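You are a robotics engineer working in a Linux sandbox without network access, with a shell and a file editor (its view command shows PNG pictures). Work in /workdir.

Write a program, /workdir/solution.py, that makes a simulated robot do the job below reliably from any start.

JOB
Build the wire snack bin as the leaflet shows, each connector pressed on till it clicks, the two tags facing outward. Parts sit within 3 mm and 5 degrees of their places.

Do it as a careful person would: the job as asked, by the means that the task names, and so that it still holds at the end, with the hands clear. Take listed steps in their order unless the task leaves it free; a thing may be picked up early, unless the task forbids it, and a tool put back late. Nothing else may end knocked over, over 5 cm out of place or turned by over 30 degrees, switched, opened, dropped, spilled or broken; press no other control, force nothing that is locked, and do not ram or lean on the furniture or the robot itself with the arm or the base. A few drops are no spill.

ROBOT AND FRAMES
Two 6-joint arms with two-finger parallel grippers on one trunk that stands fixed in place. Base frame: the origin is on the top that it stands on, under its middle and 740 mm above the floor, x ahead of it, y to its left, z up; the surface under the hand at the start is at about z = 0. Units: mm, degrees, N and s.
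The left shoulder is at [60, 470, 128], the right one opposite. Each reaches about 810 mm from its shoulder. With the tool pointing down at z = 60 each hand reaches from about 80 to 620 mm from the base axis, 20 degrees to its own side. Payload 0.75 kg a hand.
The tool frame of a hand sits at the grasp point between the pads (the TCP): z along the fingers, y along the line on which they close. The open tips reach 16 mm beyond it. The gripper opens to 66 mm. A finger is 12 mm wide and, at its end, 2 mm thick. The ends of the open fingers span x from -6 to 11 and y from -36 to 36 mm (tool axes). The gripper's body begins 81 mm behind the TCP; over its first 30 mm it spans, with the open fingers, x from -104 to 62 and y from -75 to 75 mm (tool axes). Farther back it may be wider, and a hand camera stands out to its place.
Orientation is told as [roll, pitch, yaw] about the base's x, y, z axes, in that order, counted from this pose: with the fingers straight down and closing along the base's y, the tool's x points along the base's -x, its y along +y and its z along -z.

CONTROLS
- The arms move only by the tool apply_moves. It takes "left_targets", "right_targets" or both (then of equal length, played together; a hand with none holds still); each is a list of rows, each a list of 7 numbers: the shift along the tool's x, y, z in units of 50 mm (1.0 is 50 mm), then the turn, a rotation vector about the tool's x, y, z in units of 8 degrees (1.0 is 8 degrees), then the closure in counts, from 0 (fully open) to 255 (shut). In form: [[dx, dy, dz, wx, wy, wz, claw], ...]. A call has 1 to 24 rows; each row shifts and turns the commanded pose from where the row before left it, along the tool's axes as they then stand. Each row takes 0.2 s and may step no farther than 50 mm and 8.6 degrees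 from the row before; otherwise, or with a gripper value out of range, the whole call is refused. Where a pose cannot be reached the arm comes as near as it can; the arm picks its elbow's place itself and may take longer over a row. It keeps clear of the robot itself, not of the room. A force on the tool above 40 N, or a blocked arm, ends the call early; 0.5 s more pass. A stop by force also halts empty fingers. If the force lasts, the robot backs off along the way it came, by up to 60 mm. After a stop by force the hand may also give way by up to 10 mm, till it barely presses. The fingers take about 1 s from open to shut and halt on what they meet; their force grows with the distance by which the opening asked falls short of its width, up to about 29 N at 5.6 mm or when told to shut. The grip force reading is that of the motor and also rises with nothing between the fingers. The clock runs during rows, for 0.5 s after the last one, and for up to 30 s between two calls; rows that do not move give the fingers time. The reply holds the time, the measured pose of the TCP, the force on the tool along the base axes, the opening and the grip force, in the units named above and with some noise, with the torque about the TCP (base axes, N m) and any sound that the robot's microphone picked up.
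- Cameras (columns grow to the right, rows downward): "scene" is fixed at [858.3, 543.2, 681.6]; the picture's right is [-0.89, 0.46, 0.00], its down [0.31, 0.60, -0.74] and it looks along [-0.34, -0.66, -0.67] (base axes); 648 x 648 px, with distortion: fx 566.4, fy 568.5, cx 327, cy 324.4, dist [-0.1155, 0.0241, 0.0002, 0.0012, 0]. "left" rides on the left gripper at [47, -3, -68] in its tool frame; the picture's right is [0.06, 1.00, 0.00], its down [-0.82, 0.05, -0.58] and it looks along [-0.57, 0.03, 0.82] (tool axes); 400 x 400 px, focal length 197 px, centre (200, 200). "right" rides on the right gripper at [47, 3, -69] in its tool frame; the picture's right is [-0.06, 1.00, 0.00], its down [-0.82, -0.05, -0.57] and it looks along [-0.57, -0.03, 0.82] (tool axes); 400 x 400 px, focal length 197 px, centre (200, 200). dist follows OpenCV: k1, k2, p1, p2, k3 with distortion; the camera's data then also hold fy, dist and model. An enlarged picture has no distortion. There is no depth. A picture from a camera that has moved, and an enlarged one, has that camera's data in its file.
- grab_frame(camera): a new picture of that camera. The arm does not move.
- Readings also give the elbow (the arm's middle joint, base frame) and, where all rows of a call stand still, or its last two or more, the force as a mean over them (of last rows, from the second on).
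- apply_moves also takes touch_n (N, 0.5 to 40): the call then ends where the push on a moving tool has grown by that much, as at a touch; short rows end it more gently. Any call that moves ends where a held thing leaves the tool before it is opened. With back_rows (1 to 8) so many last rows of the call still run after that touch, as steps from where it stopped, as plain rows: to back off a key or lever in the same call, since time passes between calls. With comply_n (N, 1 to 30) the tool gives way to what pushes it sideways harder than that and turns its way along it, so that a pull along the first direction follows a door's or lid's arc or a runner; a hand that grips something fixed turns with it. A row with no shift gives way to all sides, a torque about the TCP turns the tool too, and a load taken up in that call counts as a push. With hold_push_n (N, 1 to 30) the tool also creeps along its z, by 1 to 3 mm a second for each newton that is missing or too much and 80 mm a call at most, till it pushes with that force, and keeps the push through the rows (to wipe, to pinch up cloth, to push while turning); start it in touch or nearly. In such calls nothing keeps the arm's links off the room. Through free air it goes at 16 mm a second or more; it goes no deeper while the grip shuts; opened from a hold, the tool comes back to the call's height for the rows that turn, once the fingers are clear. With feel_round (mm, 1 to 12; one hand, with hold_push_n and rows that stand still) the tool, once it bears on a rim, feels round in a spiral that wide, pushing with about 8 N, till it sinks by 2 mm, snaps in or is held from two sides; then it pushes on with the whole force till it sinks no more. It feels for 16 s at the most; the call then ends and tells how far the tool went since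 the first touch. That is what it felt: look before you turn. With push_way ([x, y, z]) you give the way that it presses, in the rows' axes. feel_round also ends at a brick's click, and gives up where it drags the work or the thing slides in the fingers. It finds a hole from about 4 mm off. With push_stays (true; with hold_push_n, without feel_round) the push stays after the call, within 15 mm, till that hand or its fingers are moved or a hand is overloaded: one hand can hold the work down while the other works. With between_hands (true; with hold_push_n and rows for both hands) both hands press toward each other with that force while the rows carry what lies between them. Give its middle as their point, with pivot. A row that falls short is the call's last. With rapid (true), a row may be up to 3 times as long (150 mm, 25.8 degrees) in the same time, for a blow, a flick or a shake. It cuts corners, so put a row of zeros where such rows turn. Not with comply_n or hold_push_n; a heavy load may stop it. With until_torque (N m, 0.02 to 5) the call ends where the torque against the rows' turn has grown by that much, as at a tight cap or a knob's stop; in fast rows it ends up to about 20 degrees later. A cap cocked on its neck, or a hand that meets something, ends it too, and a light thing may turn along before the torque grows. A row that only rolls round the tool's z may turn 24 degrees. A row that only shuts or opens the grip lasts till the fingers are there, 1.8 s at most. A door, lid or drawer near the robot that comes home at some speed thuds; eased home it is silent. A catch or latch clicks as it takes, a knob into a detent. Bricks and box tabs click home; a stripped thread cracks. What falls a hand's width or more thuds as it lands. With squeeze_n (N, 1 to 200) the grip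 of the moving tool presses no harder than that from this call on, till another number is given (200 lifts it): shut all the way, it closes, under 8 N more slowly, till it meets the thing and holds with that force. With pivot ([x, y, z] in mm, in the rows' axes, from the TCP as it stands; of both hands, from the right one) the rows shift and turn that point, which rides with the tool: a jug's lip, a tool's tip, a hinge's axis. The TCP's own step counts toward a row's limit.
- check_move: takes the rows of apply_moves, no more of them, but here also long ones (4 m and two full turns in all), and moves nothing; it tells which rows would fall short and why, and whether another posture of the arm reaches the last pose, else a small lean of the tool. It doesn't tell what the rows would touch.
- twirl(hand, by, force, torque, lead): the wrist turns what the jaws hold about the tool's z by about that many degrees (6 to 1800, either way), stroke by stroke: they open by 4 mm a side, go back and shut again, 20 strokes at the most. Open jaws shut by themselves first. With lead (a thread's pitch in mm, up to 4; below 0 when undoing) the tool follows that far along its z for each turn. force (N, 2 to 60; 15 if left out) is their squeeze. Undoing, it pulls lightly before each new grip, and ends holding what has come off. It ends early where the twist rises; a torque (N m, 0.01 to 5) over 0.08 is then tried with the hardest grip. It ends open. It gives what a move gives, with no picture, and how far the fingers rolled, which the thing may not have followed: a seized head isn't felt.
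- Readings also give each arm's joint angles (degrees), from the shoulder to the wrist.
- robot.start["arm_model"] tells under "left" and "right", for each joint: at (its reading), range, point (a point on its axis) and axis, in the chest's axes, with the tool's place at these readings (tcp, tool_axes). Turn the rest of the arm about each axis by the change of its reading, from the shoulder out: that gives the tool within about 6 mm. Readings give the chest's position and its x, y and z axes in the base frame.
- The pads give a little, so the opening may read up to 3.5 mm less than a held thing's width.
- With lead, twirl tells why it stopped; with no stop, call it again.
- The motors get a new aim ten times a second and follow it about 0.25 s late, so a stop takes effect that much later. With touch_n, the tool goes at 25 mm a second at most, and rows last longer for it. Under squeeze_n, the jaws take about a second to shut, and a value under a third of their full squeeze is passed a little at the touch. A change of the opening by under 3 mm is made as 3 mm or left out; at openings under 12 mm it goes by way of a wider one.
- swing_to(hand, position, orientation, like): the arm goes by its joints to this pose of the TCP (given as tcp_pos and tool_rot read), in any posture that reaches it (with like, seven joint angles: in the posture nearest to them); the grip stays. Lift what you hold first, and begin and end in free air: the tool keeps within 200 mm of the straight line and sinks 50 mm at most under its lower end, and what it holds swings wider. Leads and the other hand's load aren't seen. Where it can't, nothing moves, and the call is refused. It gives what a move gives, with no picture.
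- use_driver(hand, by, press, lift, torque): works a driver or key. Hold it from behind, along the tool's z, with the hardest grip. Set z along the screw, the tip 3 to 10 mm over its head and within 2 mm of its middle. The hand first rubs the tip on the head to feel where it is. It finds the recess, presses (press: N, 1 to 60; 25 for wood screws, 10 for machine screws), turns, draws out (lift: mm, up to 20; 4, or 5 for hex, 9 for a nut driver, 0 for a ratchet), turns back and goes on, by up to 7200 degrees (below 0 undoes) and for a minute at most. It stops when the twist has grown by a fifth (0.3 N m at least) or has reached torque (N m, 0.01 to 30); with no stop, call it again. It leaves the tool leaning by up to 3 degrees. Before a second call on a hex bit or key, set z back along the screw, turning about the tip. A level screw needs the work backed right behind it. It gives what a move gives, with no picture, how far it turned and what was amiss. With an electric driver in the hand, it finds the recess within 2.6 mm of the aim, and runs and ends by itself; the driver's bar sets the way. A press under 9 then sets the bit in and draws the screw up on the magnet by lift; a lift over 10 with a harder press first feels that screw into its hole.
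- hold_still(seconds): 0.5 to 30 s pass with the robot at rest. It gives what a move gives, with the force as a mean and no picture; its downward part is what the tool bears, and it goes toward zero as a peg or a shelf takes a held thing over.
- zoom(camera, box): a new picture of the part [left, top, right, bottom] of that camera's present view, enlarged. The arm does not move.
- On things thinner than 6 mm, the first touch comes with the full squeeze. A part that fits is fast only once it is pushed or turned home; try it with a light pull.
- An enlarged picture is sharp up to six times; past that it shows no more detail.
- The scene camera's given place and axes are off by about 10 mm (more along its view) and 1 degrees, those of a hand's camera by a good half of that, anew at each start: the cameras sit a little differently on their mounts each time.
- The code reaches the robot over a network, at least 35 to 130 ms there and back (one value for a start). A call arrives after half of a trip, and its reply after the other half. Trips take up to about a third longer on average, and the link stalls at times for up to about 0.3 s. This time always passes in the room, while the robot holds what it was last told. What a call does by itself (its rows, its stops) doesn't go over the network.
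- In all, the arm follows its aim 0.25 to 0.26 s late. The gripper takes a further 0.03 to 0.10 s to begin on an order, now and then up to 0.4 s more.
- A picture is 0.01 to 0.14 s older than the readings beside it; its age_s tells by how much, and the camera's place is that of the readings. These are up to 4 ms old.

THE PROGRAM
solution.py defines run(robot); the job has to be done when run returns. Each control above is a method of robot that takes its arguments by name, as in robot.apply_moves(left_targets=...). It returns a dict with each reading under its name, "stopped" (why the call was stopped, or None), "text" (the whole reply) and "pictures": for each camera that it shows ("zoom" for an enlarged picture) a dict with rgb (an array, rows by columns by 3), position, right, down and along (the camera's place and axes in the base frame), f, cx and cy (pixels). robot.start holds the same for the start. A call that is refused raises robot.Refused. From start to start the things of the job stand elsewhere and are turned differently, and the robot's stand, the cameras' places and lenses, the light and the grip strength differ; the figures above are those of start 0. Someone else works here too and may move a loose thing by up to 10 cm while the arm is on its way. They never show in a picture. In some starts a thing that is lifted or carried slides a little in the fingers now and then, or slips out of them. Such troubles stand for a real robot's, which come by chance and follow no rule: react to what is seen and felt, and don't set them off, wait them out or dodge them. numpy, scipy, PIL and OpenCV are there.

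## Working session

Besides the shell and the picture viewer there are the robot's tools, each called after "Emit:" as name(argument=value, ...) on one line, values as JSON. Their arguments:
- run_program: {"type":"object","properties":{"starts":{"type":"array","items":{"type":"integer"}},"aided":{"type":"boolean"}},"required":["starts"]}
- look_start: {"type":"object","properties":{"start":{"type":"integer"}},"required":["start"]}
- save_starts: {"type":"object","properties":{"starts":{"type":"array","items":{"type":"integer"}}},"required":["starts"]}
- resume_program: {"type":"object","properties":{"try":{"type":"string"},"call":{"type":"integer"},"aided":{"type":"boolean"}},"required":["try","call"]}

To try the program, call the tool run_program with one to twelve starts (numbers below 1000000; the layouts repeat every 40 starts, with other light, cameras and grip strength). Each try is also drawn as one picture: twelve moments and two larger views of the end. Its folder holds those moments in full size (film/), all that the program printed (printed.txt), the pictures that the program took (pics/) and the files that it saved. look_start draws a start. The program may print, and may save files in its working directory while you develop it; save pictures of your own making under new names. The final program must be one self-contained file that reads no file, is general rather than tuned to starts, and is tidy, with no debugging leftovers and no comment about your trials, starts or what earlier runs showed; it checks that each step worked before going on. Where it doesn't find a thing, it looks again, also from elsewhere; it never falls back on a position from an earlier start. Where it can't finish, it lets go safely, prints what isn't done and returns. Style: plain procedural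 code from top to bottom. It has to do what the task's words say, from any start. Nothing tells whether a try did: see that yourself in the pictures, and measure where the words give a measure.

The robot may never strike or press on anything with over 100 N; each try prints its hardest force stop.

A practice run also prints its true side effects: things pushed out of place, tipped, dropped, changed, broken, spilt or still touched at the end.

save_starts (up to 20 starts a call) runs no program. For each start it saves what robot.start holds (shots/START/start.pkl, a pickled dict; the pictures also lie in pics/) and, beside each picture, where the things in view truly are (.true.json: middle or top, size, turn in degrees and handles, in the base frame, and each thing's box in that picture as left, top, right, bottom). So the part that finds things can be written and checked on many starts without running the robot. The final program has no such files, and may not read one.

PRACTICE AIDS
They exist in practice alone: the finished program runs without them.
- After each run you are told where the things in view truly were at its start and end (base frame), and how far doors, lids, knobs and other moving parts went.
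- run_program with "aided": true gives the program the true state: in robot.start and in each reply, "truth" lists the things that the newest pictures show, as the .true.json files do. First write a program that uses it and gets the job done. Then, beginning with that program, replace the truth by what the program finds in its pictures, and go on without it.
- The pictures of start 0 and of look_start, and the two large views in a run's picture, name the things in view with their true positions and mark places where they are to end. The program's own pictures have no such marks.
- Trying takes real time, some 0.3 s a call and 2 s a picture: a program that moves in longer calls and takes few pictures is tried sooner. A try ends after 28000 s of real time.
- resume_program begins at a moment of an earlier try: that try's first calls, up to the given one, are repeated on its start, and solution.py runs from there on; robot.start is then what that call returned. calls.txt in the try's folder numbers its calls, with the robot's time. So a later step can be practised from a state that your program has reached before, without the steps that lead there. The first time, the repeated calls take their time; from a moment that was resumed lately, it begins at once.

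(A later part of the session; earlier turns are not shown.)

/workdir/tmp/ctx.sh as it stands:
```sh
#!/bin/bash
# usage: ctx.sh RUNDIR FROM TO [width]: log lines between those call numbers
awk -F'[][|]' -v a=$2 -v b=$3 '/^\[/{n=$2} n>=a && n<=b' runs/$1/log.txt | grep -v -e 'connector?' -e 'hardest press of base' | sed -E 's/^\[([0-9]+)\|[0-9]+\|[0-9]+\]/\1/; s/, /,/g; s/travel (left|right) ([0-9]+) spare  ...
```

Emit:
run_program(starts=[97,99,124,125,126,127,128,129,130,131,132,133], aided=true)

```text
start 97: the program ran to its end; ended at 1898 s after 1499 calls; force stops 0; side effects: none; picture: runs/036_start97/film.png
truly, at the start (base frame, mm): wire bin floor middle [499.0, 43.0, 10.0], turned -122.0 degrees; wire grid middle [652.0, -249.0, 67.0], turned 90.0 degrees; wire grid middle [615.0, -250.0, 67.0], turned 90.0 degrees; wire grid middle [578.0, -250.0, 67.0], turned 90.0 degrees; wire grid middle [541.0, -250.0, 67.0], turned 90.0 degrees; wire grid middle [504.0, -250.0, 67.0], turned 90.0 degrees; wire grid middle [467.0, -250.0, 67.0], turned 90.0 degrees; wire grid middle [430.0, -250.0, 67.0], turned 90.0 degrees; sweet tag middle [458.0, 411.0, 14.0], turned 95.0 degrees; salty tag middle [425.0, 315.0, 36.0], turned 90.0 degrees; slotted connector middle [649.0, 281.0, 19.0], turned -21.0 degrees; slotted connector middle [654.0, 365.0, 19.0], turned 98.0 degrees; slotted connector middle [555.0, 320.0, 19.0], turned 140.0 degrees; slotted connector middle [564.0, 422.0, 19.0], turned -153.0 degrees; slotted connector middle [487.0, 340.0, 19.0], turned -81.0 degrees; slotted connector middle [503.0, 400.0, 19.0], turned -69.0 degrees
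truly, at the end (base frame, mm): wire bin floor middle [492.0, 41.0, 10.0], turned -99.0 degrees; wire grid middle [439.0, 112.0, 63.0], turned -8.0 degrees; wire grid middle [421.0, -12.0, 63.0], turned -9.0 degrees; wire grid middle [510.0, 164.0, 63.0], turned 172.0 degrees; wire grid middle [473.0, -83.0, 63.0], turned -8.0 degrees; wire grid middle [492.0, 41.0, 63.0], turned 172.0 degrees; wire grid middle [563.0, 93.0, 63.0], turned 82.0 degrees; wire grid middle [544.0, -31.0, 63.0], turned 4.0 degrees; sweet tag middle [439.0, 112.0, 112.0], turned -98.0 degrees; salty tag middle [421.0, -12.0, 112.0], turned -98.0 degrees; slotted connector middle [448.0, 173.0, 116.0], turned -8.0 degrees; slotted connector middle [572.0, 155.0, 116.0], turned 82.0 degrees; slotted connector middle [535.0, -92.0, 116.0], turned 82.0 degrees; slotted connector middle [430.0, 50.0, 116.0], turned -99.0 degrees; slotted connector middle [411.0, -74.0, 116.0], turned -99.0 degrees; slotted connector middle [553.0, 31.0, 116.0], turned -98.0 degrees
Setback: no grasp brings the connector to its place.

start 99: the program ran to its end; ended at 1770 s after 1452 calls; force stops 0; side effects: none; picture: runs/036_start99/film.png
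truly, at the start (base frame, mm): wire bin floor middle [500.0, -52.0, 10.0], turned -178.0 degrees; wire grid middle [593.0, -290.0, 67.0], turned 98.0 degrees; wire grid middle [557.0, -295.0, 67.0], turned 98.0 degrees; wire grid middle [520.0, -300.0, 67.0], turned 98.0 degrees; wire grid middle [484.0, -305.0, 67.0], turned 98.0 degrees; wire grid middle [447.0, -311.0, 67.0], turned 98.0 degrees; wire grid middle [410.0, -316.0, 67.0], turned 98.0 degrees; wire grid middle [374.0, -321.0, 67.0], turned 98.0 degrees; sweet tag middle [368.0, 367.0, 36.0], turned 89.0 degrees; salty tag middle [366.0, 277.0, 36.0], turned 89.0 degrees; slotted connector middle [595.0, 269.0, 19.0], turned 37.0 degrees; slotted connector middle [606.0, 345.0, 16.0], turned 25.0 degrees; slotted connector middle [480.0, 246.0, 19.0], turned 180.0 degrees; slotted connector middle [486.0, 332.0, 19.0], turned 22.0 degrees; slotted connector middle [426.0, 280.0, 19.0], turned -171.0 degrees; slotted connector middle [428.0, 334.0, 19.0], turned -83.0 degrees
truly, at the end (base frame, mm): wire bin floor middle [484.0, -57.0, 10.0], turned 156.0 degrees; wire grid middle [402.0, -90.0, 63.0], turned 66.0 degrees; wire grid middle [517.0, -140.0, 63.0], turned 66.0 degrees; wire grid middle [370.0, -7.0, 63.0], turned 66.0 degrees; wire grid middle [599.0, -108.0, 63.0], turned 75.0 degrees; wire grid middle [484.0, -58.0, 63.0], turned 66.0 degrees; wire grid middle [452.0, 25.0, 63.0], turned 156.0 degrees; wire grid middle [567.0, -25.0, 63.0], turned 74.0 degrees; sweet tag middle [401.0, -89.0, 112.0], turned -24.0 degrees; salty tag middle [517.0, -140.0, 112.0], turned -24.0 degrees; slotted connector middle [395.0, 50.0, 116.0], turned -24.0 degrees; slotted connector middle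 [459.0, -115.0, 116.0], turned -24.0 degrees; slotted connector middle [509.0, 0.0, 116.0], turned 66.0 degrees; slotted connector middle [574.0, -165.0, 116.0], turned -24.0 degrees; slotted connector middle [624.0, -51.0, 116.0], turned 156.0 degrees; slotted connector middle [345.0, -64.0, 116.0], turned -23.0 degrees
Setback: the tag does not go onto its seat.

start 124: the program ran to its end; ended at 1419 s after 1110 calls; force stops 0; side effects: none; picture: runs/036_start124/film.png
truly, at the start (base frame, mm): wire bin floor middle [440.0, 185.0, 10.0], turned -2.0 degrees; wire grid middle [590.0, -91.0, 67.0], turned 107.0 degrees; wire grid middle [554.0, -101.0, 67.0], turned 107.0 degrees; wire grid middle [519.0, -112.0, 67.0], turned 107.0 degrees; wire grid middle [484.0, -123.0, 67.0], turned 107.0 degrees; wire grid middle [448.0, -133.0, 67.0], turned 107.0 degrees; wire grid middle [413.0, -144.0, 67.0], turned 107.0 degrees; wire grid middle [377.0, -155.0, 67.0], turned 107.0 degrees; sweet tag middle [375.0, 455.0, 36.0], turned 90.0 degrees; salty tag middle [375.0, 365.0, 36.0], turned 90.0 degrees; slotted connector middle [599.0, 339.0, 19.0], turned 11.0 degrees; slotted connector middle [612.0, 419.0, 17.0], turned 35.0 degrees; slotted connector middle [538.0, 361.0, 19.0], turned -97.0 degrees; slotted connector middle [505.0, 450.0, 19.0], turned 165.0 degrees; slotted connector middle [436.0, 342.0, 19.0], turned 169.0 degrees; slotted connector middle [435.0, 450.0, 19.0], turned -145.0 degrees
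truly, at the end (base frame, mm): wire bin floor middle [440.0, 185.0, 10.0], turned -3.0 degrees; wire grid middle [506.0, 244.0, 63.0], turned -3.0 degrees; wire grid middle [380.0, 251.0, 63.0], turned -99.0 degrees; wire grid middle [565.0, 179.0, 63.0], turned 87.0 degrees; wire grid middle [315.0, 192.0, 63.0], turned 95.0 degrees; wire grid middle [440.0, 185.0, 63.0], turned 95.0 degrees; wire grid middle [499.0, 120.0, 63.0], turned -90.0 degrees; wire grid middle [374.0, 126.0, 63.0], turned 86.0 degrees; sweet tag middle [506.0, 245.0, 112.0], turned 177.0 degrees; salty tag middle [380.0, 251.0, 112.0], turned 177.0 degrees; slotted connector middle [443.0, 248.0, 116.0], turned -3.0 degrees; slotted connector middle [561.0, 116.0, 116.0], turned -3.0 degrees; slotted connector middle [568.0, 241.0, 116.0], turned -93.0 degrees; slotted connector middle [311.0, 130.0, 116.0], turned 177.0 degrees; slotted connector middle [436.0, 123.0, 116.0], turned -93.0 degrees; slotted connector middle [318.0, 255.0, 116.0], turned 177.0 degrees
Setback: no grasp brings the connector to its place.

start 125: the program ran to its end; ended at 1666 s after 1301 calls; force stops 0; side effects: none; picture: runs/036_start125/film.png
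truly, at the start (base frame, mm): wire bin floor middle [518.0, 65.0, 10.0], turned -93.0 degrees; wire grid middle [624.0, -240.0, 67.0], turned 100.0 degrees; wire grid middle [587.0, -247.0, 67.0], turned 100.0 degrees; wire grid middle [551.0, -253.0, 67.0], turned 100.0 degrees; wire grid middle [514.0, -259.0, 67.0], turned 100.0 degrees; wire grid middle [478.0, -266.0, 67.0], turned 100.0 degrees; wire grid middle [441.0, -272.0, 67.0], turned 100.0 degrees; wire grid middle [405.0, -278.0, 67.0], turned 100.0 degrees; sweet tag middle [421.0, 400.0, 36.0], turned 94.0 degrees; salty tag middle [449.0, 351.0, 14.0], turned -83.0 degrees; slotted connector middle [645.0, 348.0, 19.0], turned 57.0 degrees; slotted connector middle [621.0, 408.0, 19.0], turned 119.0 degrees; slotted connector middle [556.0, 324.0, 19.0], turned 144.0 degrees; slotted connector middle [539.0, 445.0, 19.0], turned -105.0 degrees; slotted connector middle [487.0, 319.0, 19.0], turned -167.0 degrees; slotted connector middle [481.0, 399.0, 19.0], turned -141.0 degrees
truly, at the end (base frame, mm): wire bin floor middle [506.0, 85.0, 10.0], turned -93.0 degrees; wire grid middle [448.0, 150.0, 63.0], turned -93.0 degrees; wire grid middle [440.0, 26.0, 63.0], turned -3.0 degrees; wire grid middle [513.0, 210.0, 63.0], turned -172.0 degrees; wire grid middle [499.0, -40.0, 63.0], turned -93.0 degrees; wire grid middle [506.0, 85.0, 63.0], turned 177.0 degrees; wire grid middle [572.0, 143.0, 63.0], turned 87.0 degrees; wire grid middle [565.0, 19.0, 63.0], turned -173.0 degrees; sweet tag middle [448.0, 150.0, 112.0], turned -93.0 degrees; salty tag middle [441.0, 27.0, 112.0], turned -93.0 degrees; slotted connector middle [451.0, 213.0, 116.0], turned -3.0 degrees; slotted connector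 middle [569.0, 81.0, 116.0], turned -3.0 degrees; slotted connector middle [562.0, -44.0, 116.0], turned 87.0 degrees; slotted connector middle [576.0, 206.0, 116.0], turned 177.0 degrees; slotted connector middle [437.0, -37.0, 116.0], turned 178.0 degrees; slotted connector middle [444.0, 88.0, 116.0], turned -94.0 degrees
solution.py:2149: UserWarning: Gimbal lock detected. Setting third angle to zero since it is not possible to uniquely determine all angles.
  step = plan(room, thing, seat)
solution.py:1978: UserWarning: Gimbal lock detected. Setting third angle to zero since it is not possible to uniquely determine all angles.
  travel(room, giver, joints_for(giver.side, step.place @ inverse(giver.grip)))

start 126: the program ran to its end; ended at 1684 s after 1388 calls; force stops 0; side effects: none; picture: runs/036_start126/film.png
truly, at the start (base frame, mm): wire bin floor middle [415.0, -16.0, 10.0], turned 100.0 degrees; wire grid middle [579.0, -301.0, 67.0], turned 82.0 degrees; wire grid middle [542.0, -296.0, 67.0], turned 82.0 degrees; wire grid middle [505.0, -291.0, 67.0], turned 82.0 degrees; wire grid middle [469.0, -286.0, 67.0], turned 82.0 degrees; wire grid middle [432.0, -281.0, 67.0], turned 82.0 degrees; wire grid middle [396.0, -276.0, 67.0], turned 82.0 degrees; wire grid middle [359.0, -271.0, 67.0], turned 82.0 degrees; sweet tag middle [371.0, 344.0, 36.0], turned 94.0 degrees; salty tag middle [377.0, 254.0, 36.0], turned 94.0 degrees; slotted connector middle [615.0, 230.0, 16.0], turned -1.0 degrees; slotted connector middle [590.0, 358.0, 19.0], turned -28.0 degrees; slotted connector middle [502.0, 222.0, 19.0], turned -44.0 degrees; slotted connector middle [501.0, 347.0, 19.0], turned 169.0 degrees; slotted connector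 middle [424.0, 232.0, 19.0], turned 16.0 degrees; slotted connector middle [431.0, 343.0, 19.0], turned -141.0 degrees
truly, at the end (base frame, mm): wire bin floor middle [418.0, -16.0, 10.0], turned 99.0 degrees; wire grid middle [346.0, 36.0, 63.0], turned 100.0 degrees; wire grid middle [367.0, -88.0, 63.0], turned 100.0 degrees; wire grid middle [398.0, 108.0, 63.0], turned -171.0 degrees; wire grid middle [439.0, -139.0, 63.0], turned 10.0 degrees; wire grid middle [418.0, -16.0, 63.0], turned 9.0 degrees; wire grid middle [470.0, 56.0, 63.0], turned 99.0 degrees; wire grid middle [490.0, -67.0, 63.0], turned 100.0 degrees; sweet tag middle [346.0, 36.0, 112.0], turned -79.0 degrees; salty tag middle [367.0, -87.0, 112.0], turned -80.0 degrees; slotted connector middle [377.0, -149.0, 116.0], turned -170.0 degrees; slotted connector middle [480.0, -5.0, 116.0], turned -80.0 degrees; slotted connector middle [501.0, -129.0, 116.0], turned -81.0 degrees; slotted connector middle [357.0, -26.0, 116.0], turned 99.0 degrees; slotted connector middle [459.0, 118.0, 116.0], turned 9.0 degrees; slotted connector middle [336.0, 97.0, 116.0], turned -170.0 degrees
Setback: no grasp brings the connector to its place.

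start 127: the program ran to its end; ended at 1560 s after 1284 calls; force stops 0; side effects: none; picture: runs/036_start127/film.png
truly, at the start (base frame, mm): wire bin floor middle [478.0, 51.0, 10.0], turned -162.0 degrees; wire grid middle [589.0, -199.0, 67.0], turned 89.0 degrees; wire grid middle [552.0, -198.0, 67.0], turned 89.0 degrees; wire grid middle [515.0, -197.0, 67.0], turned 89.0 degrees; wire grid middle [478.0, -197.0, 67.0], turned 89.0 degrees; wire grid middle [441.0, -196.0, 67.0], turned 89.0 degrees; wire grid middle [404.0, -196.0, 67.0], turned 89.0 degrees; wire grid middle [367.0, -195.0, 67.0], turned 89.0 degrees; sweet tag middle [375.0, 355.0, 36.0], turned 90.0 degrees; salty tag middle [420.0, 418.0, 6.0], turned 6.0 degrees; slotted connector middle [585.0, 231.0, 19.0], turned -86.0 degrees; slotted connector middle [352.0, 237.0, 19.0], turned 134.0 degrees; slotted connector middle [504.0, 232.0, 19.0], turned 107.0 degrees; slotted connector middle [502.0, 329.0, 19.0], turned 79.0 degrees; slotted connector middle [424.0, 274.0, 19.0], turned 20.0 degrees; slotted connector middle [435.0, 350.0, 19.0], turned -145.0 degrees
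truly, at the end (base frame, mm): wire bin floor middle [465.0, 72.0, 10.0], turned -162.0 degrees; wire grid middle [505.0, 150.0, 63.0], turned -162.0 degrees; wire grid middle [386.0, 111.0, 63.0], turned -72.0 degrees; wire grid middle [584.0, 111.0, 63.0], turned 108.0 degrees; wire grid middle [346.0, 32.0, 63.0], turned 18.0 degrees; wire grid middle [465.0, 71.0, 63.0], turned -60.0 degrees; wire grid middle [543.0, 32.0, 63.0], turned -60.0 degrees; wire grid middle [425.0, -7.0, 63.0], turned 18.0 degrees; sweet tag middle [506.0, 151.0, 112.0], turned -161.0 degrees; salty tag middle [385.0, 111.0, 112.0], turned -162.0 degrees; slotted connector middle [603.0, 51.0, 116.0], turned -72.0 degrees; slotted connector middle [366.0, -27.0, 116.0], turned 108.0 degrees; slotted connector middle [484.0, 12.0, 116.0], turned -162.0 degrees; slotted connector middle [564.0, 170.0, 116.0], turned 108.0 degrees; slotted connector middle [445.0, 131.0, 116.0], turned 18.0 degrees; slotted connector middle [326.0, 92.0, 116.0], turned -163.0 degrees
Setback: no grasp brings the connector to its place.
Setback: the connector is not where it should be.

start 128: the program ran to its end; ended at 1641 s after 1303 calls; force stops 0; side effects: none; picture: runs/036_start128/film.png
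truly, at the start (base frame, mm): wire bin floor middle [572.0, 91.0, 10.0], turned 90.0 degrees; wire grid middle [639.0, -191.0, 67.0], turned 106.0 degrees; wire grid middle [604.0, -202.0, 67.0], turned 106.0 degrees; wire grid middle [568.0, -212.0, 67.0], turned 106.0 degrees; wire grid middle [533.0, -223.0, 67.0], turned 106.0 degrees; wire grid middle [497.0, -233.0, 67.0], turned 106.0 degrees; wire grid middle [462.0, -244.0, 67.0], turned 106.0 degrees; wire grid middle [426.0, -254.0, 67.0], turned 106.0 degrees; sweet tag middle [518.0, 464.0, 12.0], turned -27.0 degrees; salty tag middle [446.0, 475.0, 6.0], turned -55.0 degrees; slotted connector middle [642.0, 339.0, 19.0], turned 176.0 degrees; slotted connector middle [621.0, 395.0, 19.0], turned 112.0 degrees; slotted connector middle [556.0, 287.0, 19.0], turned 111.0 degrees; slotted connector middle [548.0, 376.0, 19.0], turned -158.0 degrees; slotted connector middle [493.0, 291.0, 19.0], turned -6.0 degrees; slotted connector middle [482.0, 401.0, 19.0], turned -148.0 degrees
truly, at the end (base frame, mm): wire bin floor middle [535.0, 89.0, 10.0], turned 88.0 degrees; wire grid middle [474.0, 153.0, 63.0], turned -92.0 degrees; wire grid middle [471.0, 29.0, 63.0], turned 178.0 degrees; wire grid middle [539.0, 214.0, 63.0], turned -2.0 degrees; wire grid middle [531.0, -36.0, 63.0], turned 6.0 degrees; wire grid middle [535.0, 89.0, 63.0], turned -174.0 degrees; wire grid middle [599.0, 150.0, 63.0], turned 88.0 degrees; wire grid middle [596.0, 25.0, 63.0], turned 88.0 degrees; sweet tag middle [475.0, 155.0, 112.0], turned -91.0 degrees; salty tag middle [471.0, 29.0, 112.0], turned -91.0 degrees; slotted connector middle [473.0, 91.0, 116.0], turned 178.0 degrees; slotted connector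 middle [601.0, 212.0, 116.0], turned 88.0 degrees; slotted connector middle [476.0, 216.0, 116.0], turned 88.0 degrees; slotted connector middle [469.0, -34.0, 116.0], turned 179.0 degrees; slotted connector middle [598.0, 87.0, 116.0], turned 88.0 degrees; slotted connector middle [594.0, -38.0, 116.0], turned 88.0 degrees
solution.py:2149: UserWarning: Gimbal lock detected. Setting third angle to zero since it is not possible to uniquely determine all angles.
  step = plan(room, thing, seat)
Setback: the connector is not where it should be.

start 129: the program ran to its end; ended at 1694 s after 1416 calls; force stops 0; side effects: none; picture: runs/036_start129/film.png
truly, at the start (base frame, mm): wire bin floor middle [471.0, 12.0, 10.0], turned -173.0 degrees; wire grid middle [583.0, -197.0, 67.0], turned 100.0 degrees; wire grid middle [546.0, -203.0, 67.0], turned 100.0 degrees; wire grid middle [510.0, -210.0, 67.0], turned 100.0 degrees; wire grid middle [473.0, -216.0, 67.0], turned 100.0 degrees; wire grid middle [437.0, -222.0, 67.0], turned 100.0 degrees; wire grid middle [400.0, -229.0, 67.0], turned 100.0 degrees; wire grid middle [364.0, -235.0, 67.0], turned 100.0 degrees; sweet tag middle [375.0, 355.0, 36.0], turned 90.0 degrees; salty tag middle [415.0, 212.0, 12.0], turned -172.0 degrees; slotted connector middle [612.0, 252.0, 16.0], turned 112.0 degrees; slotted connector middle [612.0, 388.0, 16.0], turned 117.0 degrees; slotted connector middle [503.0, 227.0, 19.0], turned -100.0 degrees; slotted connector middle [501.0, 386.0, 19.0], turned 179.0 degrees; slotted connector middle [487.0, 293.0, 19.0], turned 46.0 degrees; slotted connector middle [415.0, 355.0, 19.0], turned -93.0 degrees
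truly, at the end (base frame, mm): wire bin floor middle [472.0, 10.0, 10.0], turned -173.0 degrees; wire grid middle [527.0, 79.0, 63.0], turned -173.0 degrees; wire grid middle [402.0, 65.0, 63.0], turned -83.0 degrees; wire grid middle [596.0, 25.0, 63.0], turned 97.0 degrees; wire grid middle [347.0, -5.0, 63.0], turned 97.0 degrees; wire grid middle [472.0, 10.0, 63.0], turned -72.0 degrees; wire grid middle [541.0, -45.0, 63.0], turned -74.0 degrees; wire grid middle [417.0, -59.0, 63.0], turned 7.0 degrees; sweet tag middle [526.0, 80.0, 112.0], turned -174.0 degrees; salty tag middle [404.0, 65.0, 112.0], turned -174.0 degrees; slotted connector middle [340.0, 57.0, 116.0], turned 97.0 degrees; slotted connector middle [588.0, 87.0, 116.0], turned 97.0 degrees; slotted connector middle [603.0, -37.0, 116.0], turned 97.0 degrees; slotted connector middle [479.0, -52.0, 116.0], turned 7.0 degrees; slotted connector middle [355.0, -67.0, 116.0], turned -83.0 degrees; slotted connector middle [464.0, 72.0, 116.0], turned 6.0 degrees
Setback: the connector does not go onto its seat.

start 130: the program ran to its end; ended at 1627 s after 1240 calls; force stops 0; side effects: none; picture: runs/036_start130/film.png
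truly, at the start (base frame, mm): wire bin floor middle [537.0, 94.0, 10.0], turned 22.0 degrees; wire grid middle [633.0, -175.0, 67.0], turned 87.0 degrees; wire grid middle [596.0, -173.0, 67.0], turned 87.0 degrees; wire grid middle [560.0, -171.0, 67.0], turned 87.0 degrees; wire grid middle [523.0, -169.0, 67.0], turned 87.0 degrees; wire grid middle [486.0, -167.0, 67.0], turned 87.0 degrees; wire grid middle [449.0, -165.0, 67.0], turned 87.0 degrees; wire grid middle [412.0, -163.0, 67.0], turned 87.0 degrees; sweet tag middle [432.0, 369.0, 30.0], turned 21.0 degrees; salty tag middle [437.0, 314.0, 36.0], turned 91.0 degrees; slotted connector middle [662.0, 286.0, 19.0], turned -34.0 degrees; slotted connector middle [653.0, 430.0, 19.0], turned 102.0 degrees; slotted connector middle [567.0, 321.0, 19.0], turned 141.0 degrees; slotted connector middle [565.0, 401.0, 19.0], turned 166.0 degrees; slotted connector middle [494.0, 285.0, 19.0], turned 151.0 degrees; slotted connector middle [484.0, 458.0, 16.0], turned -27.0 degrees
truly, at the end (base frame, mm): wire bin floor middle [523.0, 132.0, 10.0], turned 11.0 degrees; wire grid middle [573.0, 205.0, 63.0], turned 104.0 degrees; wire grid middle [450.0, 180.0, 63.0], turned 102.0 degrees; wire grid middle [646.0, 156.0, 63.0], turned 101.0 degrees; wire grid middle [401.0, 107.0, 63.0], turned -169.0 degrees; wire grid middle [523.0, 131.0, 63.0], turned -78.0 degrees; wire grid middle [597.0, 83.0, 63.0], turned 101.0 degrees; wire grid middle [474.0, 58.0, 63.0], turned -79.0 degrees; sweet tag middle [572.0, 205.0, 112.0], turned -169.0 degrees; salty tag middle [449.0, 181.0, 112.0], turned -169.0 degrees; slotted connector middle [511.0, 193.0, 116.0], turned -79.0 degrees; slotted connector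 middle [634.0, 218.0, 116.0], turned 101.0 degrees; slotted connector middle [536.0, 70.0, 116.0], turned -169.0 degrees; slotted connector middle [389.0, 168.0, 116.0], turned 101.0 degrees; slotted connector middle [658.0, 95.0, 116.0], turned 101.0 degrees; slotted connector middle [413.0, 46.0, 116.0], turned -79.0 degrees
solution.py:2149: UserWarning: Gimbal lock detected. Setting third angle to zero since it is not possible to uniquely determine all angles.
  step = plan(room, thing, seat)
solution.py:1978: UserWarning: Gimbal lock detected. Setting third angle to zero since it is not possible to uniquely determine all angles.
  travel(room, giver, joints_for(giver.side, step.place @ inverse(giver.grip)))

start 131: the program ran to its end; ended at 1539 s after 1290 calls; force stops 0; side effects: none; picture: runs/036_start131/film.png
truly, at the start (base frame, mm): wire bin floor middle [469.0, 41.0, 10.0], turned -17.0 degrees; wire grid middle [590.0, -186.0, 67.0], turned 106.0 degrees; wire grid middle [555.0, -196.0, 67.0], turned 106.0 degrees; wire grid middle [519.0, -207.0, 67.0], turned 106.0 degrees; wire grid middle [483.0, -217.0, 67.0], turned 106.0 degrees; wire grid middle [448.0, -227.0, 67.0], turned 106.0 degrees; wire grid middle [412.0, -237.0, 67.0], turned 106.0 degrees; wire grid middle [377.0, -247.0, 67.0], turned 106.0 degrees; sweet tag middle [375.0, 355.0, 36.0], turned 90.0 degrees; salty tag middle [358.0, 210.0, 11.0], turned -46.0 degrees; slotted connector middle [529.0, 209.0, 16.0], turned 91.0 degrees; slotted connector middle [614.0, 385.0, 16.0], turned 107.0 degrees; slotted connector middle [505.0, 270.0, 19.0], turned 140.0 degrees; slotted connector middle [506.0, 366.0, 19.0], turned -157.0 degrees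; slotted connector middle [441.0, 283.0, 19.0], turned -137.0 degrees; slotted connector middle [419.0, 354.0, 19.0], turned -129.0 degrees
truly, at the end (base frame, mm): wire bin floor middle [438.0, 61.0, 10.0], turned -17.0 degrees; wire grid middle [360.0, 20.0, 63.0], turned -17.0 degrees; wire grid middle [479.0, -18.0, 63.0], turned -108.0 degrees; wire grid middle [318.0, 97.0, 63.0], turned 76.0 degrees; wire grid middle [557.0, 24.0, 63.0], turned -17.0 degrees; wire grid middle [438.0, 61.0, 63.0], turned 76.0 degrees; wire grid middle [396.0, 139.0, 63.0], turned 73.0 degrees; wire grid middle [516.0, 102.0, 63.0], turned 72.0 degrees; sweet tag middle [360.0, 20.0, 112.0], turned -17.0 degrees; salty tag middle [356.0, 198.0, 5.0], turned -6.0 degrees; slotted connector middle [539.0, -36.0, 116.0], turned 73.0 degrees; slotted connector middle [576.0, 84.0, 116.0], turned 73.0 degrees; slotted connector middle [337.0, 157.0, 116.0], turned 73.0 degrees; slotted connector middle [456.0, 120.0, 116.0], turned 162.0 degrees; slotted connector middle [300.0, 38.0, 116.0], turned 163.0 degrees; slotted connector middle [419.0, 1.0, 116.0], turned -17.0 degrees
Setback: the fingers do not have the tag as they should.
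Setback: no grasp brings the tag to its place.
Setback: no grasp brings the tag to its place.
Setback: no grasp brings the tag to its place.
Setback: no grasp brings the tag to its place.
Setback: no grasp brings the tag to its place.
Setback: no grasp brings the tag to its place.
Setback: no grasp brings the tag to its place.
Setback: no grasp brings the tag to its place.
Setback: no grasp brings the tag to its place.
Setback: no grasp brings the tag to its place.
Setback: no grasp brings the tag to its place.
Setback: no grasp brings the tag to its place.
Setback: no grasp brings the tag to its place.
Setback: no grasp brings the tag to its place.
Setback: no grasp brings the tag to its place.

start 132: the program ran to its end; ended at 1638 s after 1255 calls; force stops 0; side effects: none; picture: runs/036_start132/film.png
truly, at the start (base frame, mm): wire bin floor middle [513.0, 114.0, 10.0], turned -39.0 degrees; wire grid middle [591.0, -207.0, 67.0], turned 73.0 degrees; wire grid middle [556.0, -196.0, 67.0], turned 73.0 degrees; wire grid middle [521.0, -185.0, 67.0], turned 73.0 degrees; wire grid middle [485.0, -175.0, 67.0], turned 73.0 degrees; wire grid middle [450.0, -164.0, 67.0], turned 73.0 degrees; wire grid middle [415.0, -153.0, 67.0], turned 73.0 degrees; wire grid middle [379.0, -142.0, 67.0], turned 73.0 degrees; sweet tag middle [375.0, 455.0, 36.0], turned 90.0 degrees; salty tag middle [412.0, 318.0, 14.0], turned 25.0 degrees; slotted connector middle [586.0, 409.0, 19.0], turned 82.0 degrees; slotted connector middle [585.0, 477.0, 19.0], turned 45.0 degrees; slotted connector middle [511.0, 461.0, 19.0], turned 171.0 degrees; slotted connector middle [455.0, 497.0, 19.0], turned -109.0 degrees; slotted connector middle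 [435.0, 370.0, 19.0], turned -170.0 degrees; slotted connector middle [428.0, 428.0, 19.0], turned -42.0 degrees
truly, at the end (base frame, mm): wire bin floor middle [486.0, 133.0, 10.0], turned -63.0 degrees; wire grid middle [402.0, 160.0, 63.0], turned 117.0 degrees; wire grid middle [459.0, 49.0, 63.0], turned -63.0 degrees; wire grid middle [428.0, 244.0, 63.0], turned -141.0 degrees; wire grid middle [543.0, 22.0, 63.0], turned 39.0 degrees; wire grid middle [486.0, 133.0, 63.0], turned 39.0 degrees; wire grid middle [513.0, 217.0, 63.0], turned 28.0 degrees; wire grid middle [570.0, 106.0, 63.0], turned -142.0 degrees; sweet tag middle [402.0, 159.0, 112.0], turned -62.0 degrees; salty tag middle [459.0, 49.0, 112.0], turned -63.0 degrees; slotted connector middle [430.0, 104.0, 116.0], turned 27.0 degrees; slotted connector middle [484.0, 273.0, 116.0], turned 28.0 degrees; slotted connector middle [373.0, 215.0, 116.0], turned -152.0 degrees; slotted connector middle [541.0, 162.0, 116.0], turned -153.0 degrees; slotted connector middle [488.0, -7.0, 116.0], turned -63.0 degrees; slotted connector middle [599.0, 51.0, 116.0], turned -152.0 degrees
solution.py:1978: UserWarning: Gimbal lock detected. Setting third angle to zero since it is not possible to uniquely determine all angles.
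  travel(room, giver, joints_for(giver.side, step.place @ inverse(giver.grip)))

start 133: the program ran to its end; ended at 1877 s after 1484 calls; force stops 0; side effects: none; picture: runs/036_start133/film.png
truly, at the start (base frame, mm): wire bin floor middle [493.0, 71.0, 10.0], turned -23.0 degrees; wire grid middle [584.0, -251.0, 67.0], turned 83.0 degrees; wire grid middle [548.0, -247.0, 67.0], turned 83.0 degrees; wire grid middle [511.0, -242.0, 67.0], turned 83.0 degrees; wire grid middle [474.0, -238.0, 67.0], turned 83.0 degrees; wire grid middle [438.0, -234.0, 67.0], turned 83.0 degrees; wire grid middle [401.0, -229.0, 67.0], turned 83.0 degrees; wire grid middle [364.0, -225.0, 67.0], turned 83.0 degrees; sweet tag middle [418.0, 414.0, 6.0], turned -23.0 degrees; salty tag middle [375.0, 265.0, 36.0], turned 90.0 degrees; slotted connector middle [612.0, 273.0, 16.0], turned 66.0 degrees; slotted connector middle [584.0, 376.0, 19.0], turned 120.0 degrees; slotted connector middle [505.0, 270.0, 19.0], turned 140.0 degrees; slotted connector middle [505.0, 350.0, 19.0], turned 165.0 degrees; slotted connector middle [435.0, 270.0, 19.0], turned -170.0 degrees; slotted connector middle [435.0, 350.0, 19.0], turned -145.0 degrees
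truly, at the end (base frame, mm): wire bin floor middle [477.0, 72.0, 10.0], turned -23.0 degrees; wire grid middle [510.0, -10.0, 63.0], turned -113.0 degrees; wire grid middle [363.0, 121.0, 63.0], turned 78.0 degrees; wire grid middle [592.0, 23.0, 63.0], turned -22.0 degrees; wire grid middle [477.0, 72.0, 63.0], turned 78.0 degrees; wire grid middle [396.0, 39.0, 63.0], turned -113.0 degrees; wire grid middle [445.0, 154.0, 63.0], turned -113.0 degrees; wire grid middle [560.0, 105.0, 63.0], turned 157.0 degrees; sweet tag middle [396.0, 39.0, 112.0], turned -23.0 degrees; salty tag middle [510.0, -9.0, 112.0], turned -23.0 degrees; slotted connector middle [387.0, 179.0, 116.0], turned 68.0 degrees; slotted connector middle [617.0, 81.0, 116.0], turned 157.0 degrees; slotted connector middle [453.0, 15.0, 116.0], turned 157.0 degrees; slotted connector middle [502.0, 130.0, 116.0], turned 157.0 degrees; slotted connector middle [568.0, -34.0, 116.0], turned 67.0 degrees; slotted connector middle [338.0, 64.0, 116.0], turned 156.0 degrees
Setback: the grid is not where it should be.
Setback: the grid is not where it should be.
Setback: the grid is not where it should be.
Setback: the grid is not where it should be.
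Setback: the grid is not where it should be.
```

```bash
cd /workdir; ls runs | grep 036; grep -n "SETBACK" runs/036_start131/log.txt | head -3; grep -n "SETBACK" runs/036_start{97,124,126,127,133}/log.txt | cut -c1-140
```

```text
036_start124
036_start125
036_start126
036_start127
036_start128
036_start129
036_start130
036_start131
036_start132
036_start133
036_start97
036_start99
607:[1061|1599|95] SETBACK the fingers do not have the tag as they should 
627:[1089|1628|97] SETBACK no grasp brings the tag to its place 
637:[1098|1640|99] SETBACK no grasp brings the tag to its place 
runs/036_start97/log.txt:334:[586|1020|75] SETBACK no grasp brings the connector to its place 
runs/036_start124/log.txt:330:[547|970|89] SETBACK no grasp brings the connector to its place 
runs/036_start126/log.txt:404:[686|1106|72] SETBACK no grasp brings the connector to its place 
runs/036_start127/log.txt:413:[729|1204|78] SETBACK no grasp brings the connector to its place 
runs/036_start127/log.txt:437:[750|1228|82] SETBACK the connector is not where it should be 
runs/036_start133/log.txt:184:[252|524|44] SETBACK the grid is not where it should be 
runs/036_start133/log.txt:212:[279|575|51] SETBACK the grid is not where it should be 
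runs/036_start133/log.txt:240:[306|630|59] SETBACK the grid is not where it should be 
runs/036_start133/log.txt:275:[357|735|70] SETBACK the grid is not where it should be 
runs/036_start133/log.txt:400:[589|1084|96] SETBACK the grid is not where it should be 
```

View /workdir/runs/036_start131/film.png

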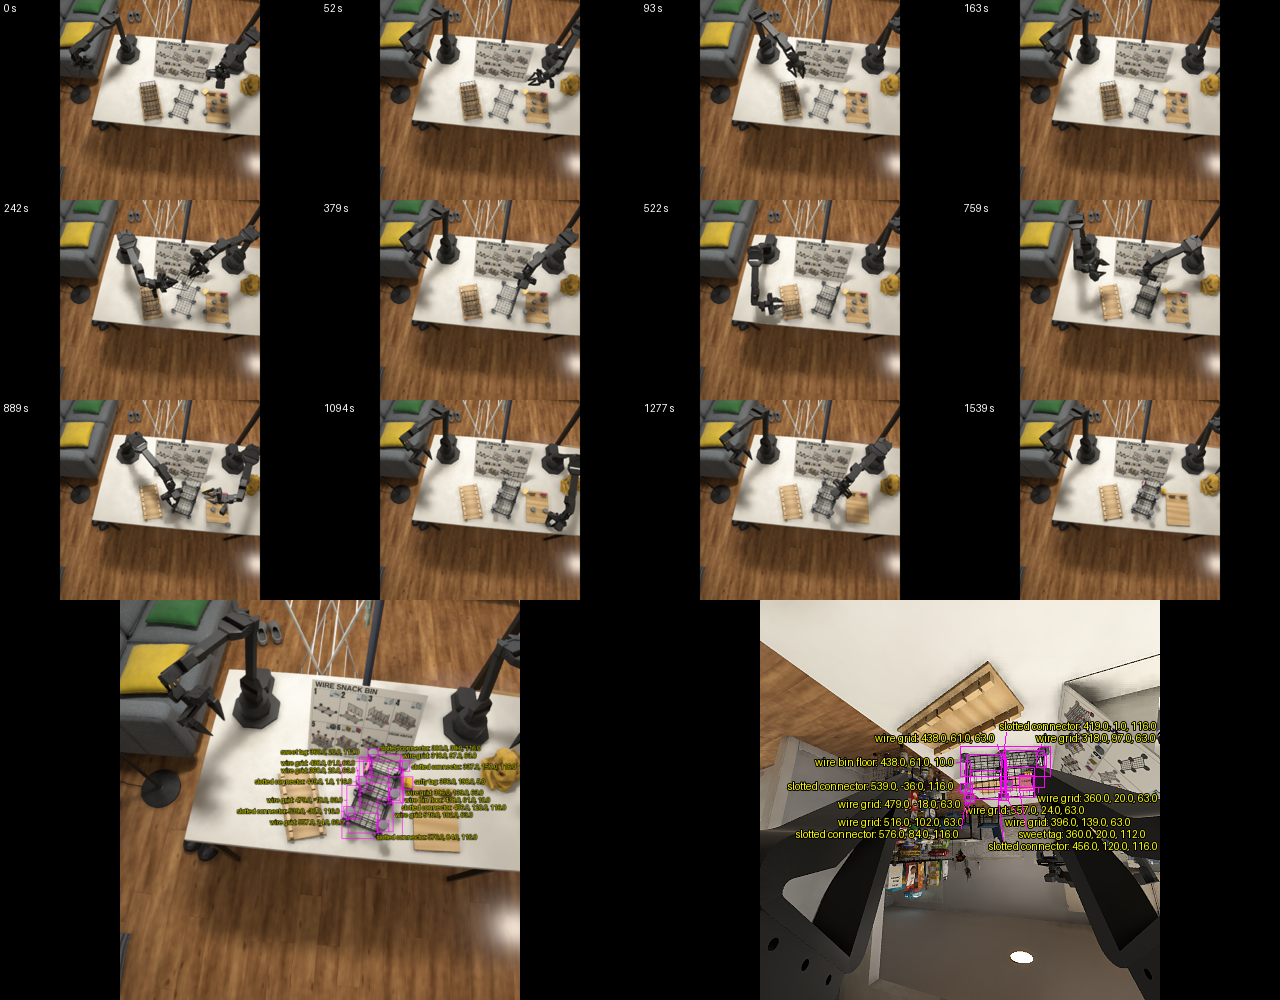

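```bash
cd /workdir; grep -h "floor place\|tag? salty" runs/036_start131/log.txt | head -3 | cut -c1-200; tmp/ctx.sh 036_start131 1035 1100 230; echo; for s in "97 575 600" "124 540 565" "126 678 700" "127 720 752"; do set -- $s; echo "== $1"; tmp/ctx.sh 036_start$1 $2 $3 170 | grep -v -e travel -e search -e "seated" -e "there?" -e flips; done
```

```text
[66|155|20] tag? salty [[0.96, [361.6, 211.7, 14.0, -70.7, 9.6, -45.5]], [0.94, [364.2, 210.7, 19.5, 83.7, -6.4, -134.2]], [0.93, [363.3, 211.7, 18.0, 91.1, -3.2, -44.3]]]
[66|233|37] floor place 6.26 [34.4, -10.8, 0.0, 0.0, 0.0, -0.0] [442.3, 63.4, -0.1, -0.0, -0.0, -16.3]
[1050|1586|93] tag? salty [[1.0, [359.4, 210.9, 8.4, -76.0, 12.6, -45.4]], [0.97, [360.3, 211.6, 6.1, -77.6, 11.2, -45.9]], [0.92, [359.2, 208.7, 1.5, 95.9, 6.2, -44.2]]]
1040   push 10 [-1.1,1.0,6.2] [-0.4,0.2,0.0]
1041   push 14 [-0.4,0.1,10.3] [0.4,-0.0,0.2]
1042   TEXT apply_moves ['heard: snap']
1042   push 17 [2.0,-2.1,15.8] [-0.2,0.5,1.2]
1044 travel left 1 9.71 [350.0,500.0,290.0,180.0,40.0,112.0]
1047 CHECKPOINT connector
1047   vantage 94 4.19 4.19
1047 travel left 1 38.0 [355.9,277.0,192.4,160.2,-15.8,17.3]
1050 tag? salty [[1.0,[359.4,210.9,8.4,-76.0,12.6,-45.4]],[0.97,[360.3,211.6,6.1,-77.6,11.2,-45.9]],[0.92,[359.2,208.7,1.5,95.9,6.2,-44.2]]]
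1050   inspected tag True [359.4,210.9,8.4,-76.0,12.6,-45.4] ['off',[1.4,0.9,-2.6],'yaw',-45.39,-46.0,'tilt',76.32,78]
1050 plan tag cost 9.66 of 170 [[359.4,209.4,12.9,-76.0,12.6,-45.4],['left',77,[0.0,-12.1,26.1,180.0,-45.0,90.0]],['right',99,[0.0,-13.4,-8.0,0.0,-60.0,-90.0]],['left',26,[-7.1,0.0,22.6,180.0,45.0,180.0]],[482.9,-15.8,114.1,0.1,-0
1050 STEP pick tag left
1050 travel left 1 3.0 [400.5,234.1,63.6,-165.4,30.2,52.1]
1054   seen tag 112 0.64 [363.1,215.9,15.2,-74.8,13.2,-45.4] ['off',[5.1,5.9,4.2],'yaw',-45.43,-46.0,'tilt',75.24,78]
1061   shut 0.0 for 43 [2.2,2.6,0.5]
1061 SETBACK the fingers do not have the tag as they should 
1061 CHECKPOINT setback
1066 travel left 1 3.0 [350.0,500.0,290.0,180.0,40.0,112.0]
1070 search floor scene 5 655.21 0.98 [441.5,61.1,0.9,-0.0,-0.2,-16.3]
1071 search board scene 5 48.45 0.66 [499.8,310.4,2.8,0.6,-0.2,1.8]
1072   vantage 201 4.03 4.03
1072 travel left 1 9.04 [281.7,322.2,172.6,148.6,0.9,142.3]
1076 FORGET tag [377.6,355.8,38.9,0.6,-0.1,91.0]
1077   vantage 101 4.18 4.18
1077 travel left 1 9.93 [400.5,259.1,169.0,-160.0,-9.7,111.9]
1081 FORGET tag [363.1,215.9,15.2,-74.8,13.2,-45.4]
1081 travel left 1 38.0 [350.0,500.0,290.0,180.0,40.0,112.0]
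1085   match board 79 0.68 [-2.5,3.1,0.8]
1085 tag? sweet [[1.06,[397.1,354.8,38.1,0.4,0.1,92.5]],[1.02,[394.7,356.7,32.5,-0.2,0.5,92.4]],[0.9,[394.5,356.8,33.0,-178.7,1.1,92.3]]]
1086 tag? salty [[1.04,[358.0,199.4,5.5,-91.4,0.2,-5.2]],[1.04,[358.0,199.7,5.5,-86.2,0.0,-7.8]],[0.93,[360.5,200.2,11.5,87.6,16.2,-1.9]]]
1086   vantage 72 3.95 3.88
1086 travel left 1 10.55 [418.8,235.0,103.4,-142.1,-26.2,128.4]
1089 tag? salty [[0.99,[356.6,197.7,3.2,-89.9,-0.4,-5.9]],[0.94,[355.0,196.3,3.0,106.4,-0.5,174.2]],[0.91,[353.1,196.5,-3.8,89.5,17.8,-2.7]]]
1089   inspected tag True [356.6,197.7,3.2,-89.9,-0.4,-5.9] ['off',[0.6,-0.3,-1.8],'yaw',-5.89,-6.0,'tilt',89.92,90]
1089 plan tag cost inf of 182 [[483.7,-16.2,115.1,-0.0,-0.2,-16.3]]
1089 SETBACK no grasp brings the tag to its place 
1089 CHECKPOINT setback
1089 travel left 2 11.23 [350.0,500.0,290.0,180.0,40.0,112.0]
1092 search floor scene 5 660.12 0.99 [441.5,61.1,0.8,-0.0,-0.2,-16.3]
1093 search board scene 5 51.61 0.69 [499.9,310.3,2.9,0.5,-0.3,1.8]
1095   vantage 73 3.71 3.71
1095 travel left 1 38.0 [320.8,303.7,144.0,-147.7,4.3,160.8]
1098 tag? salty [[1.05,[358.3,198.0,4.5,-89.9,0.5,-5.9]],[0.96,[358.6,197.7,5.6,108.7,-0.7,175.1]],[0.94,[357.9,199.0,5.8,91.6,1.1,-5.7]]]
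1098   inspected tag True [358.3,198.0,4.5,-89.9,0.5,-5.9] ['off',[2.3,-0.0,-0.5],'yaw',-5.87,-6.0,'tilt',89.91,90]
1098 plan tag cost inf of 182 [[483.6,-16.2,115.1,-0.0,-0.2,-16.3]]
1098 SETBACK no grasp brings the tag to its place 
1098 CHECKPOINT setback
1098 travel left 1 38.0 [350.0,500.0,290.0,180.0,40.0,112.0]

== 97
575   seen floor 1464 0.96 [487.6,40.8,0.5,0.1,-0.2,-99.1] ['off',[-0.4,-0.2,-9.5],'yaw',-99.12,-99.0,'tilt',0.24,0]
583   seen floor 2491 0.92 [488.7,39.7,-1.7,-0.0,0.0,-99.2] ['off',[0.7,-1.3,-11.7],'yaw',-99.21,-99.0,'tilt',0.05,0]
583 CHECKPOINT grid
583   vantage 99 1.12 1.12
586   inspected connector True [650.1,279.7,16.4,-0.2,-1.6,-23.3] ['off',[1.1,-1.3,-2.6],'yaw',-23.31,-21.0,'tilt',1.64,0]
586 plan connector cost inf of 104 [[530.3,-93.5,119.8,-0.0,0.1,-99.2]]
586 SETBACK no grasp brings the connector to its place 
586 CHECKPOINT setback
593   seen floor 2471 0.93 [488.6,39.9,-2.0,-0.1,0.1,-99.2] ['off',[0.6,-1.1,-12.0],'yaw',-99.21,-99.0,'tilt',0.1,0]
== 124
544   seen floor 2513 0.95 [441.0,183.7,1.3,0.2,0.1,176.6] ['off',[2.0,-2.3,-8.7],'yaw',176.57,-3.0,'tilt',0.2,0]
544 CHECKPOINT grid
544   vantage 166 1.09 1.09
547   inspected connector True [508.3,446.0,18.5,-0.2,-0.4,-15.0] ['off',[3.3,-4.0,-0.5],'yaw',-15.03,165.0,'tilt',0.39,0]
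547 plan connector cost inf of 122 [[312.4,129.2,123.6,0.2,0.1,176.5]]
547 SETBACK no grasp brings the connector to its place 
547 CHECKPOINT setback
554   seen floor 2518 0.95 [440.7,183.7,1.3,0.2,0.1,176.6] ['off',[1.7,-2.3,-8.7],'yaw',176.55,-3.0,'tilt',0.21,0]
562   vantage 172 2.19 2.19
565   inspected connector True [507.8,445.9,18.6,-0.1,0.0,-15.0] ['off',[2.8,-4.1,-0.4],'yaw',-15.02,165.0,'tilt',0.09,0]
565 plan connector cost 1.91 of 5 [[507.8,445.9,20.1,-0.1,0.0,-15.0],['left',289,[0.0,0.0,13.0,180.0,0.0,135.0]],[312.1,129.1,123.6,-0.2,-0.1,-3.4]]
565 STEP pick connector left
== 126
678   TEXT apply_moves ['heard: snap']
678   push 20 [1.4,1.4,22.4] [0.0,-0.4,-0.2]
680 CHECKPOINT connector
683   vantage 141 1.3 1.3
686   inspected connector True [429.8,341.2,19.3,-0.1,0.3,39.0] ['off',[-1.2,-1.8,0.3],'yaw',39.0,-141.0,'tilt',0.31,0]
686 plan connector cost inf of 115 [[497.6,-131.1,120.9,-0.0,0.2,-80.2]]
686 SETBACK no grasp brings the connector to its place 
686 CHECKPOINT setback
693   seen floor 2055 0.95 [415.1,-19.5,-1.8,-0.1,0.1,-80.2] ['off',[1.1,-3.5,-11.8],'yaw',-80.2,100.0,'tilt',0.16,0]
700   vantage 116 2.23 2.0
== 127
720   push 20 [1.4,1.8,18.3] [-0.4,0.3,-1.5]
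721   TEXT apply_moves ['heard: snap']
721   push 23 [-0.0,-0.6,23.1] [-0.4,0.5,-1.2]
723 CHECKPOINT connector
726   vantage 176 1.12 1.12
729   inspected connector True [506.1,328.1,17.2,-0.2,-0.3,-10.3] ['off',[4.1,-0.9,-1.8],'yaw',-10.29,79.0,'tilt',0.37,0]
729 plan connector cost inf of 73 [[488.5,13.0,121.8,-0.1,-0.1,-161.6]]
729 SETBACK no grasp brings the connector to its place 
729 CHECKPOINT setback
736   seen floor 2713 0.92 [469.0,71.6,-1.5,-0.1,-0.1,-161.7] ['off',[5.0,-1.4,-11.5],'yaw',-161.74,-162.0,'tilt',0.13,0]
743   vantage 154 2.2 2.2
746   inspected connector True [589.0,230.3,17.7,-0.3,-0.5,4.6] ['off',[4.0,-0.7,-1.3],'yaw',4.65,-86.0,'tilt',0.59,0]
746 plan connector cost 3.63 of 5 [[589.0,230.3,20.7,-0.3,-0.5,4.6],['left',275,[-3.5,5.4,10.7,180.0,40.0,123.0]],[488.8,12.2,120.0,0.0,0.1,18.3]]
746 STEP pick connector left
750   seen connector 194 0.25 [582.7,223.0,20.2,0.9,-1.5,4.0] ['off',[38.7,-55.0,1.2],'yaw',4.04,-86.0,'tilt',1.71,0]
750 SETBACK the connector is not where it should be 
750 CHECKPOINT setback
```

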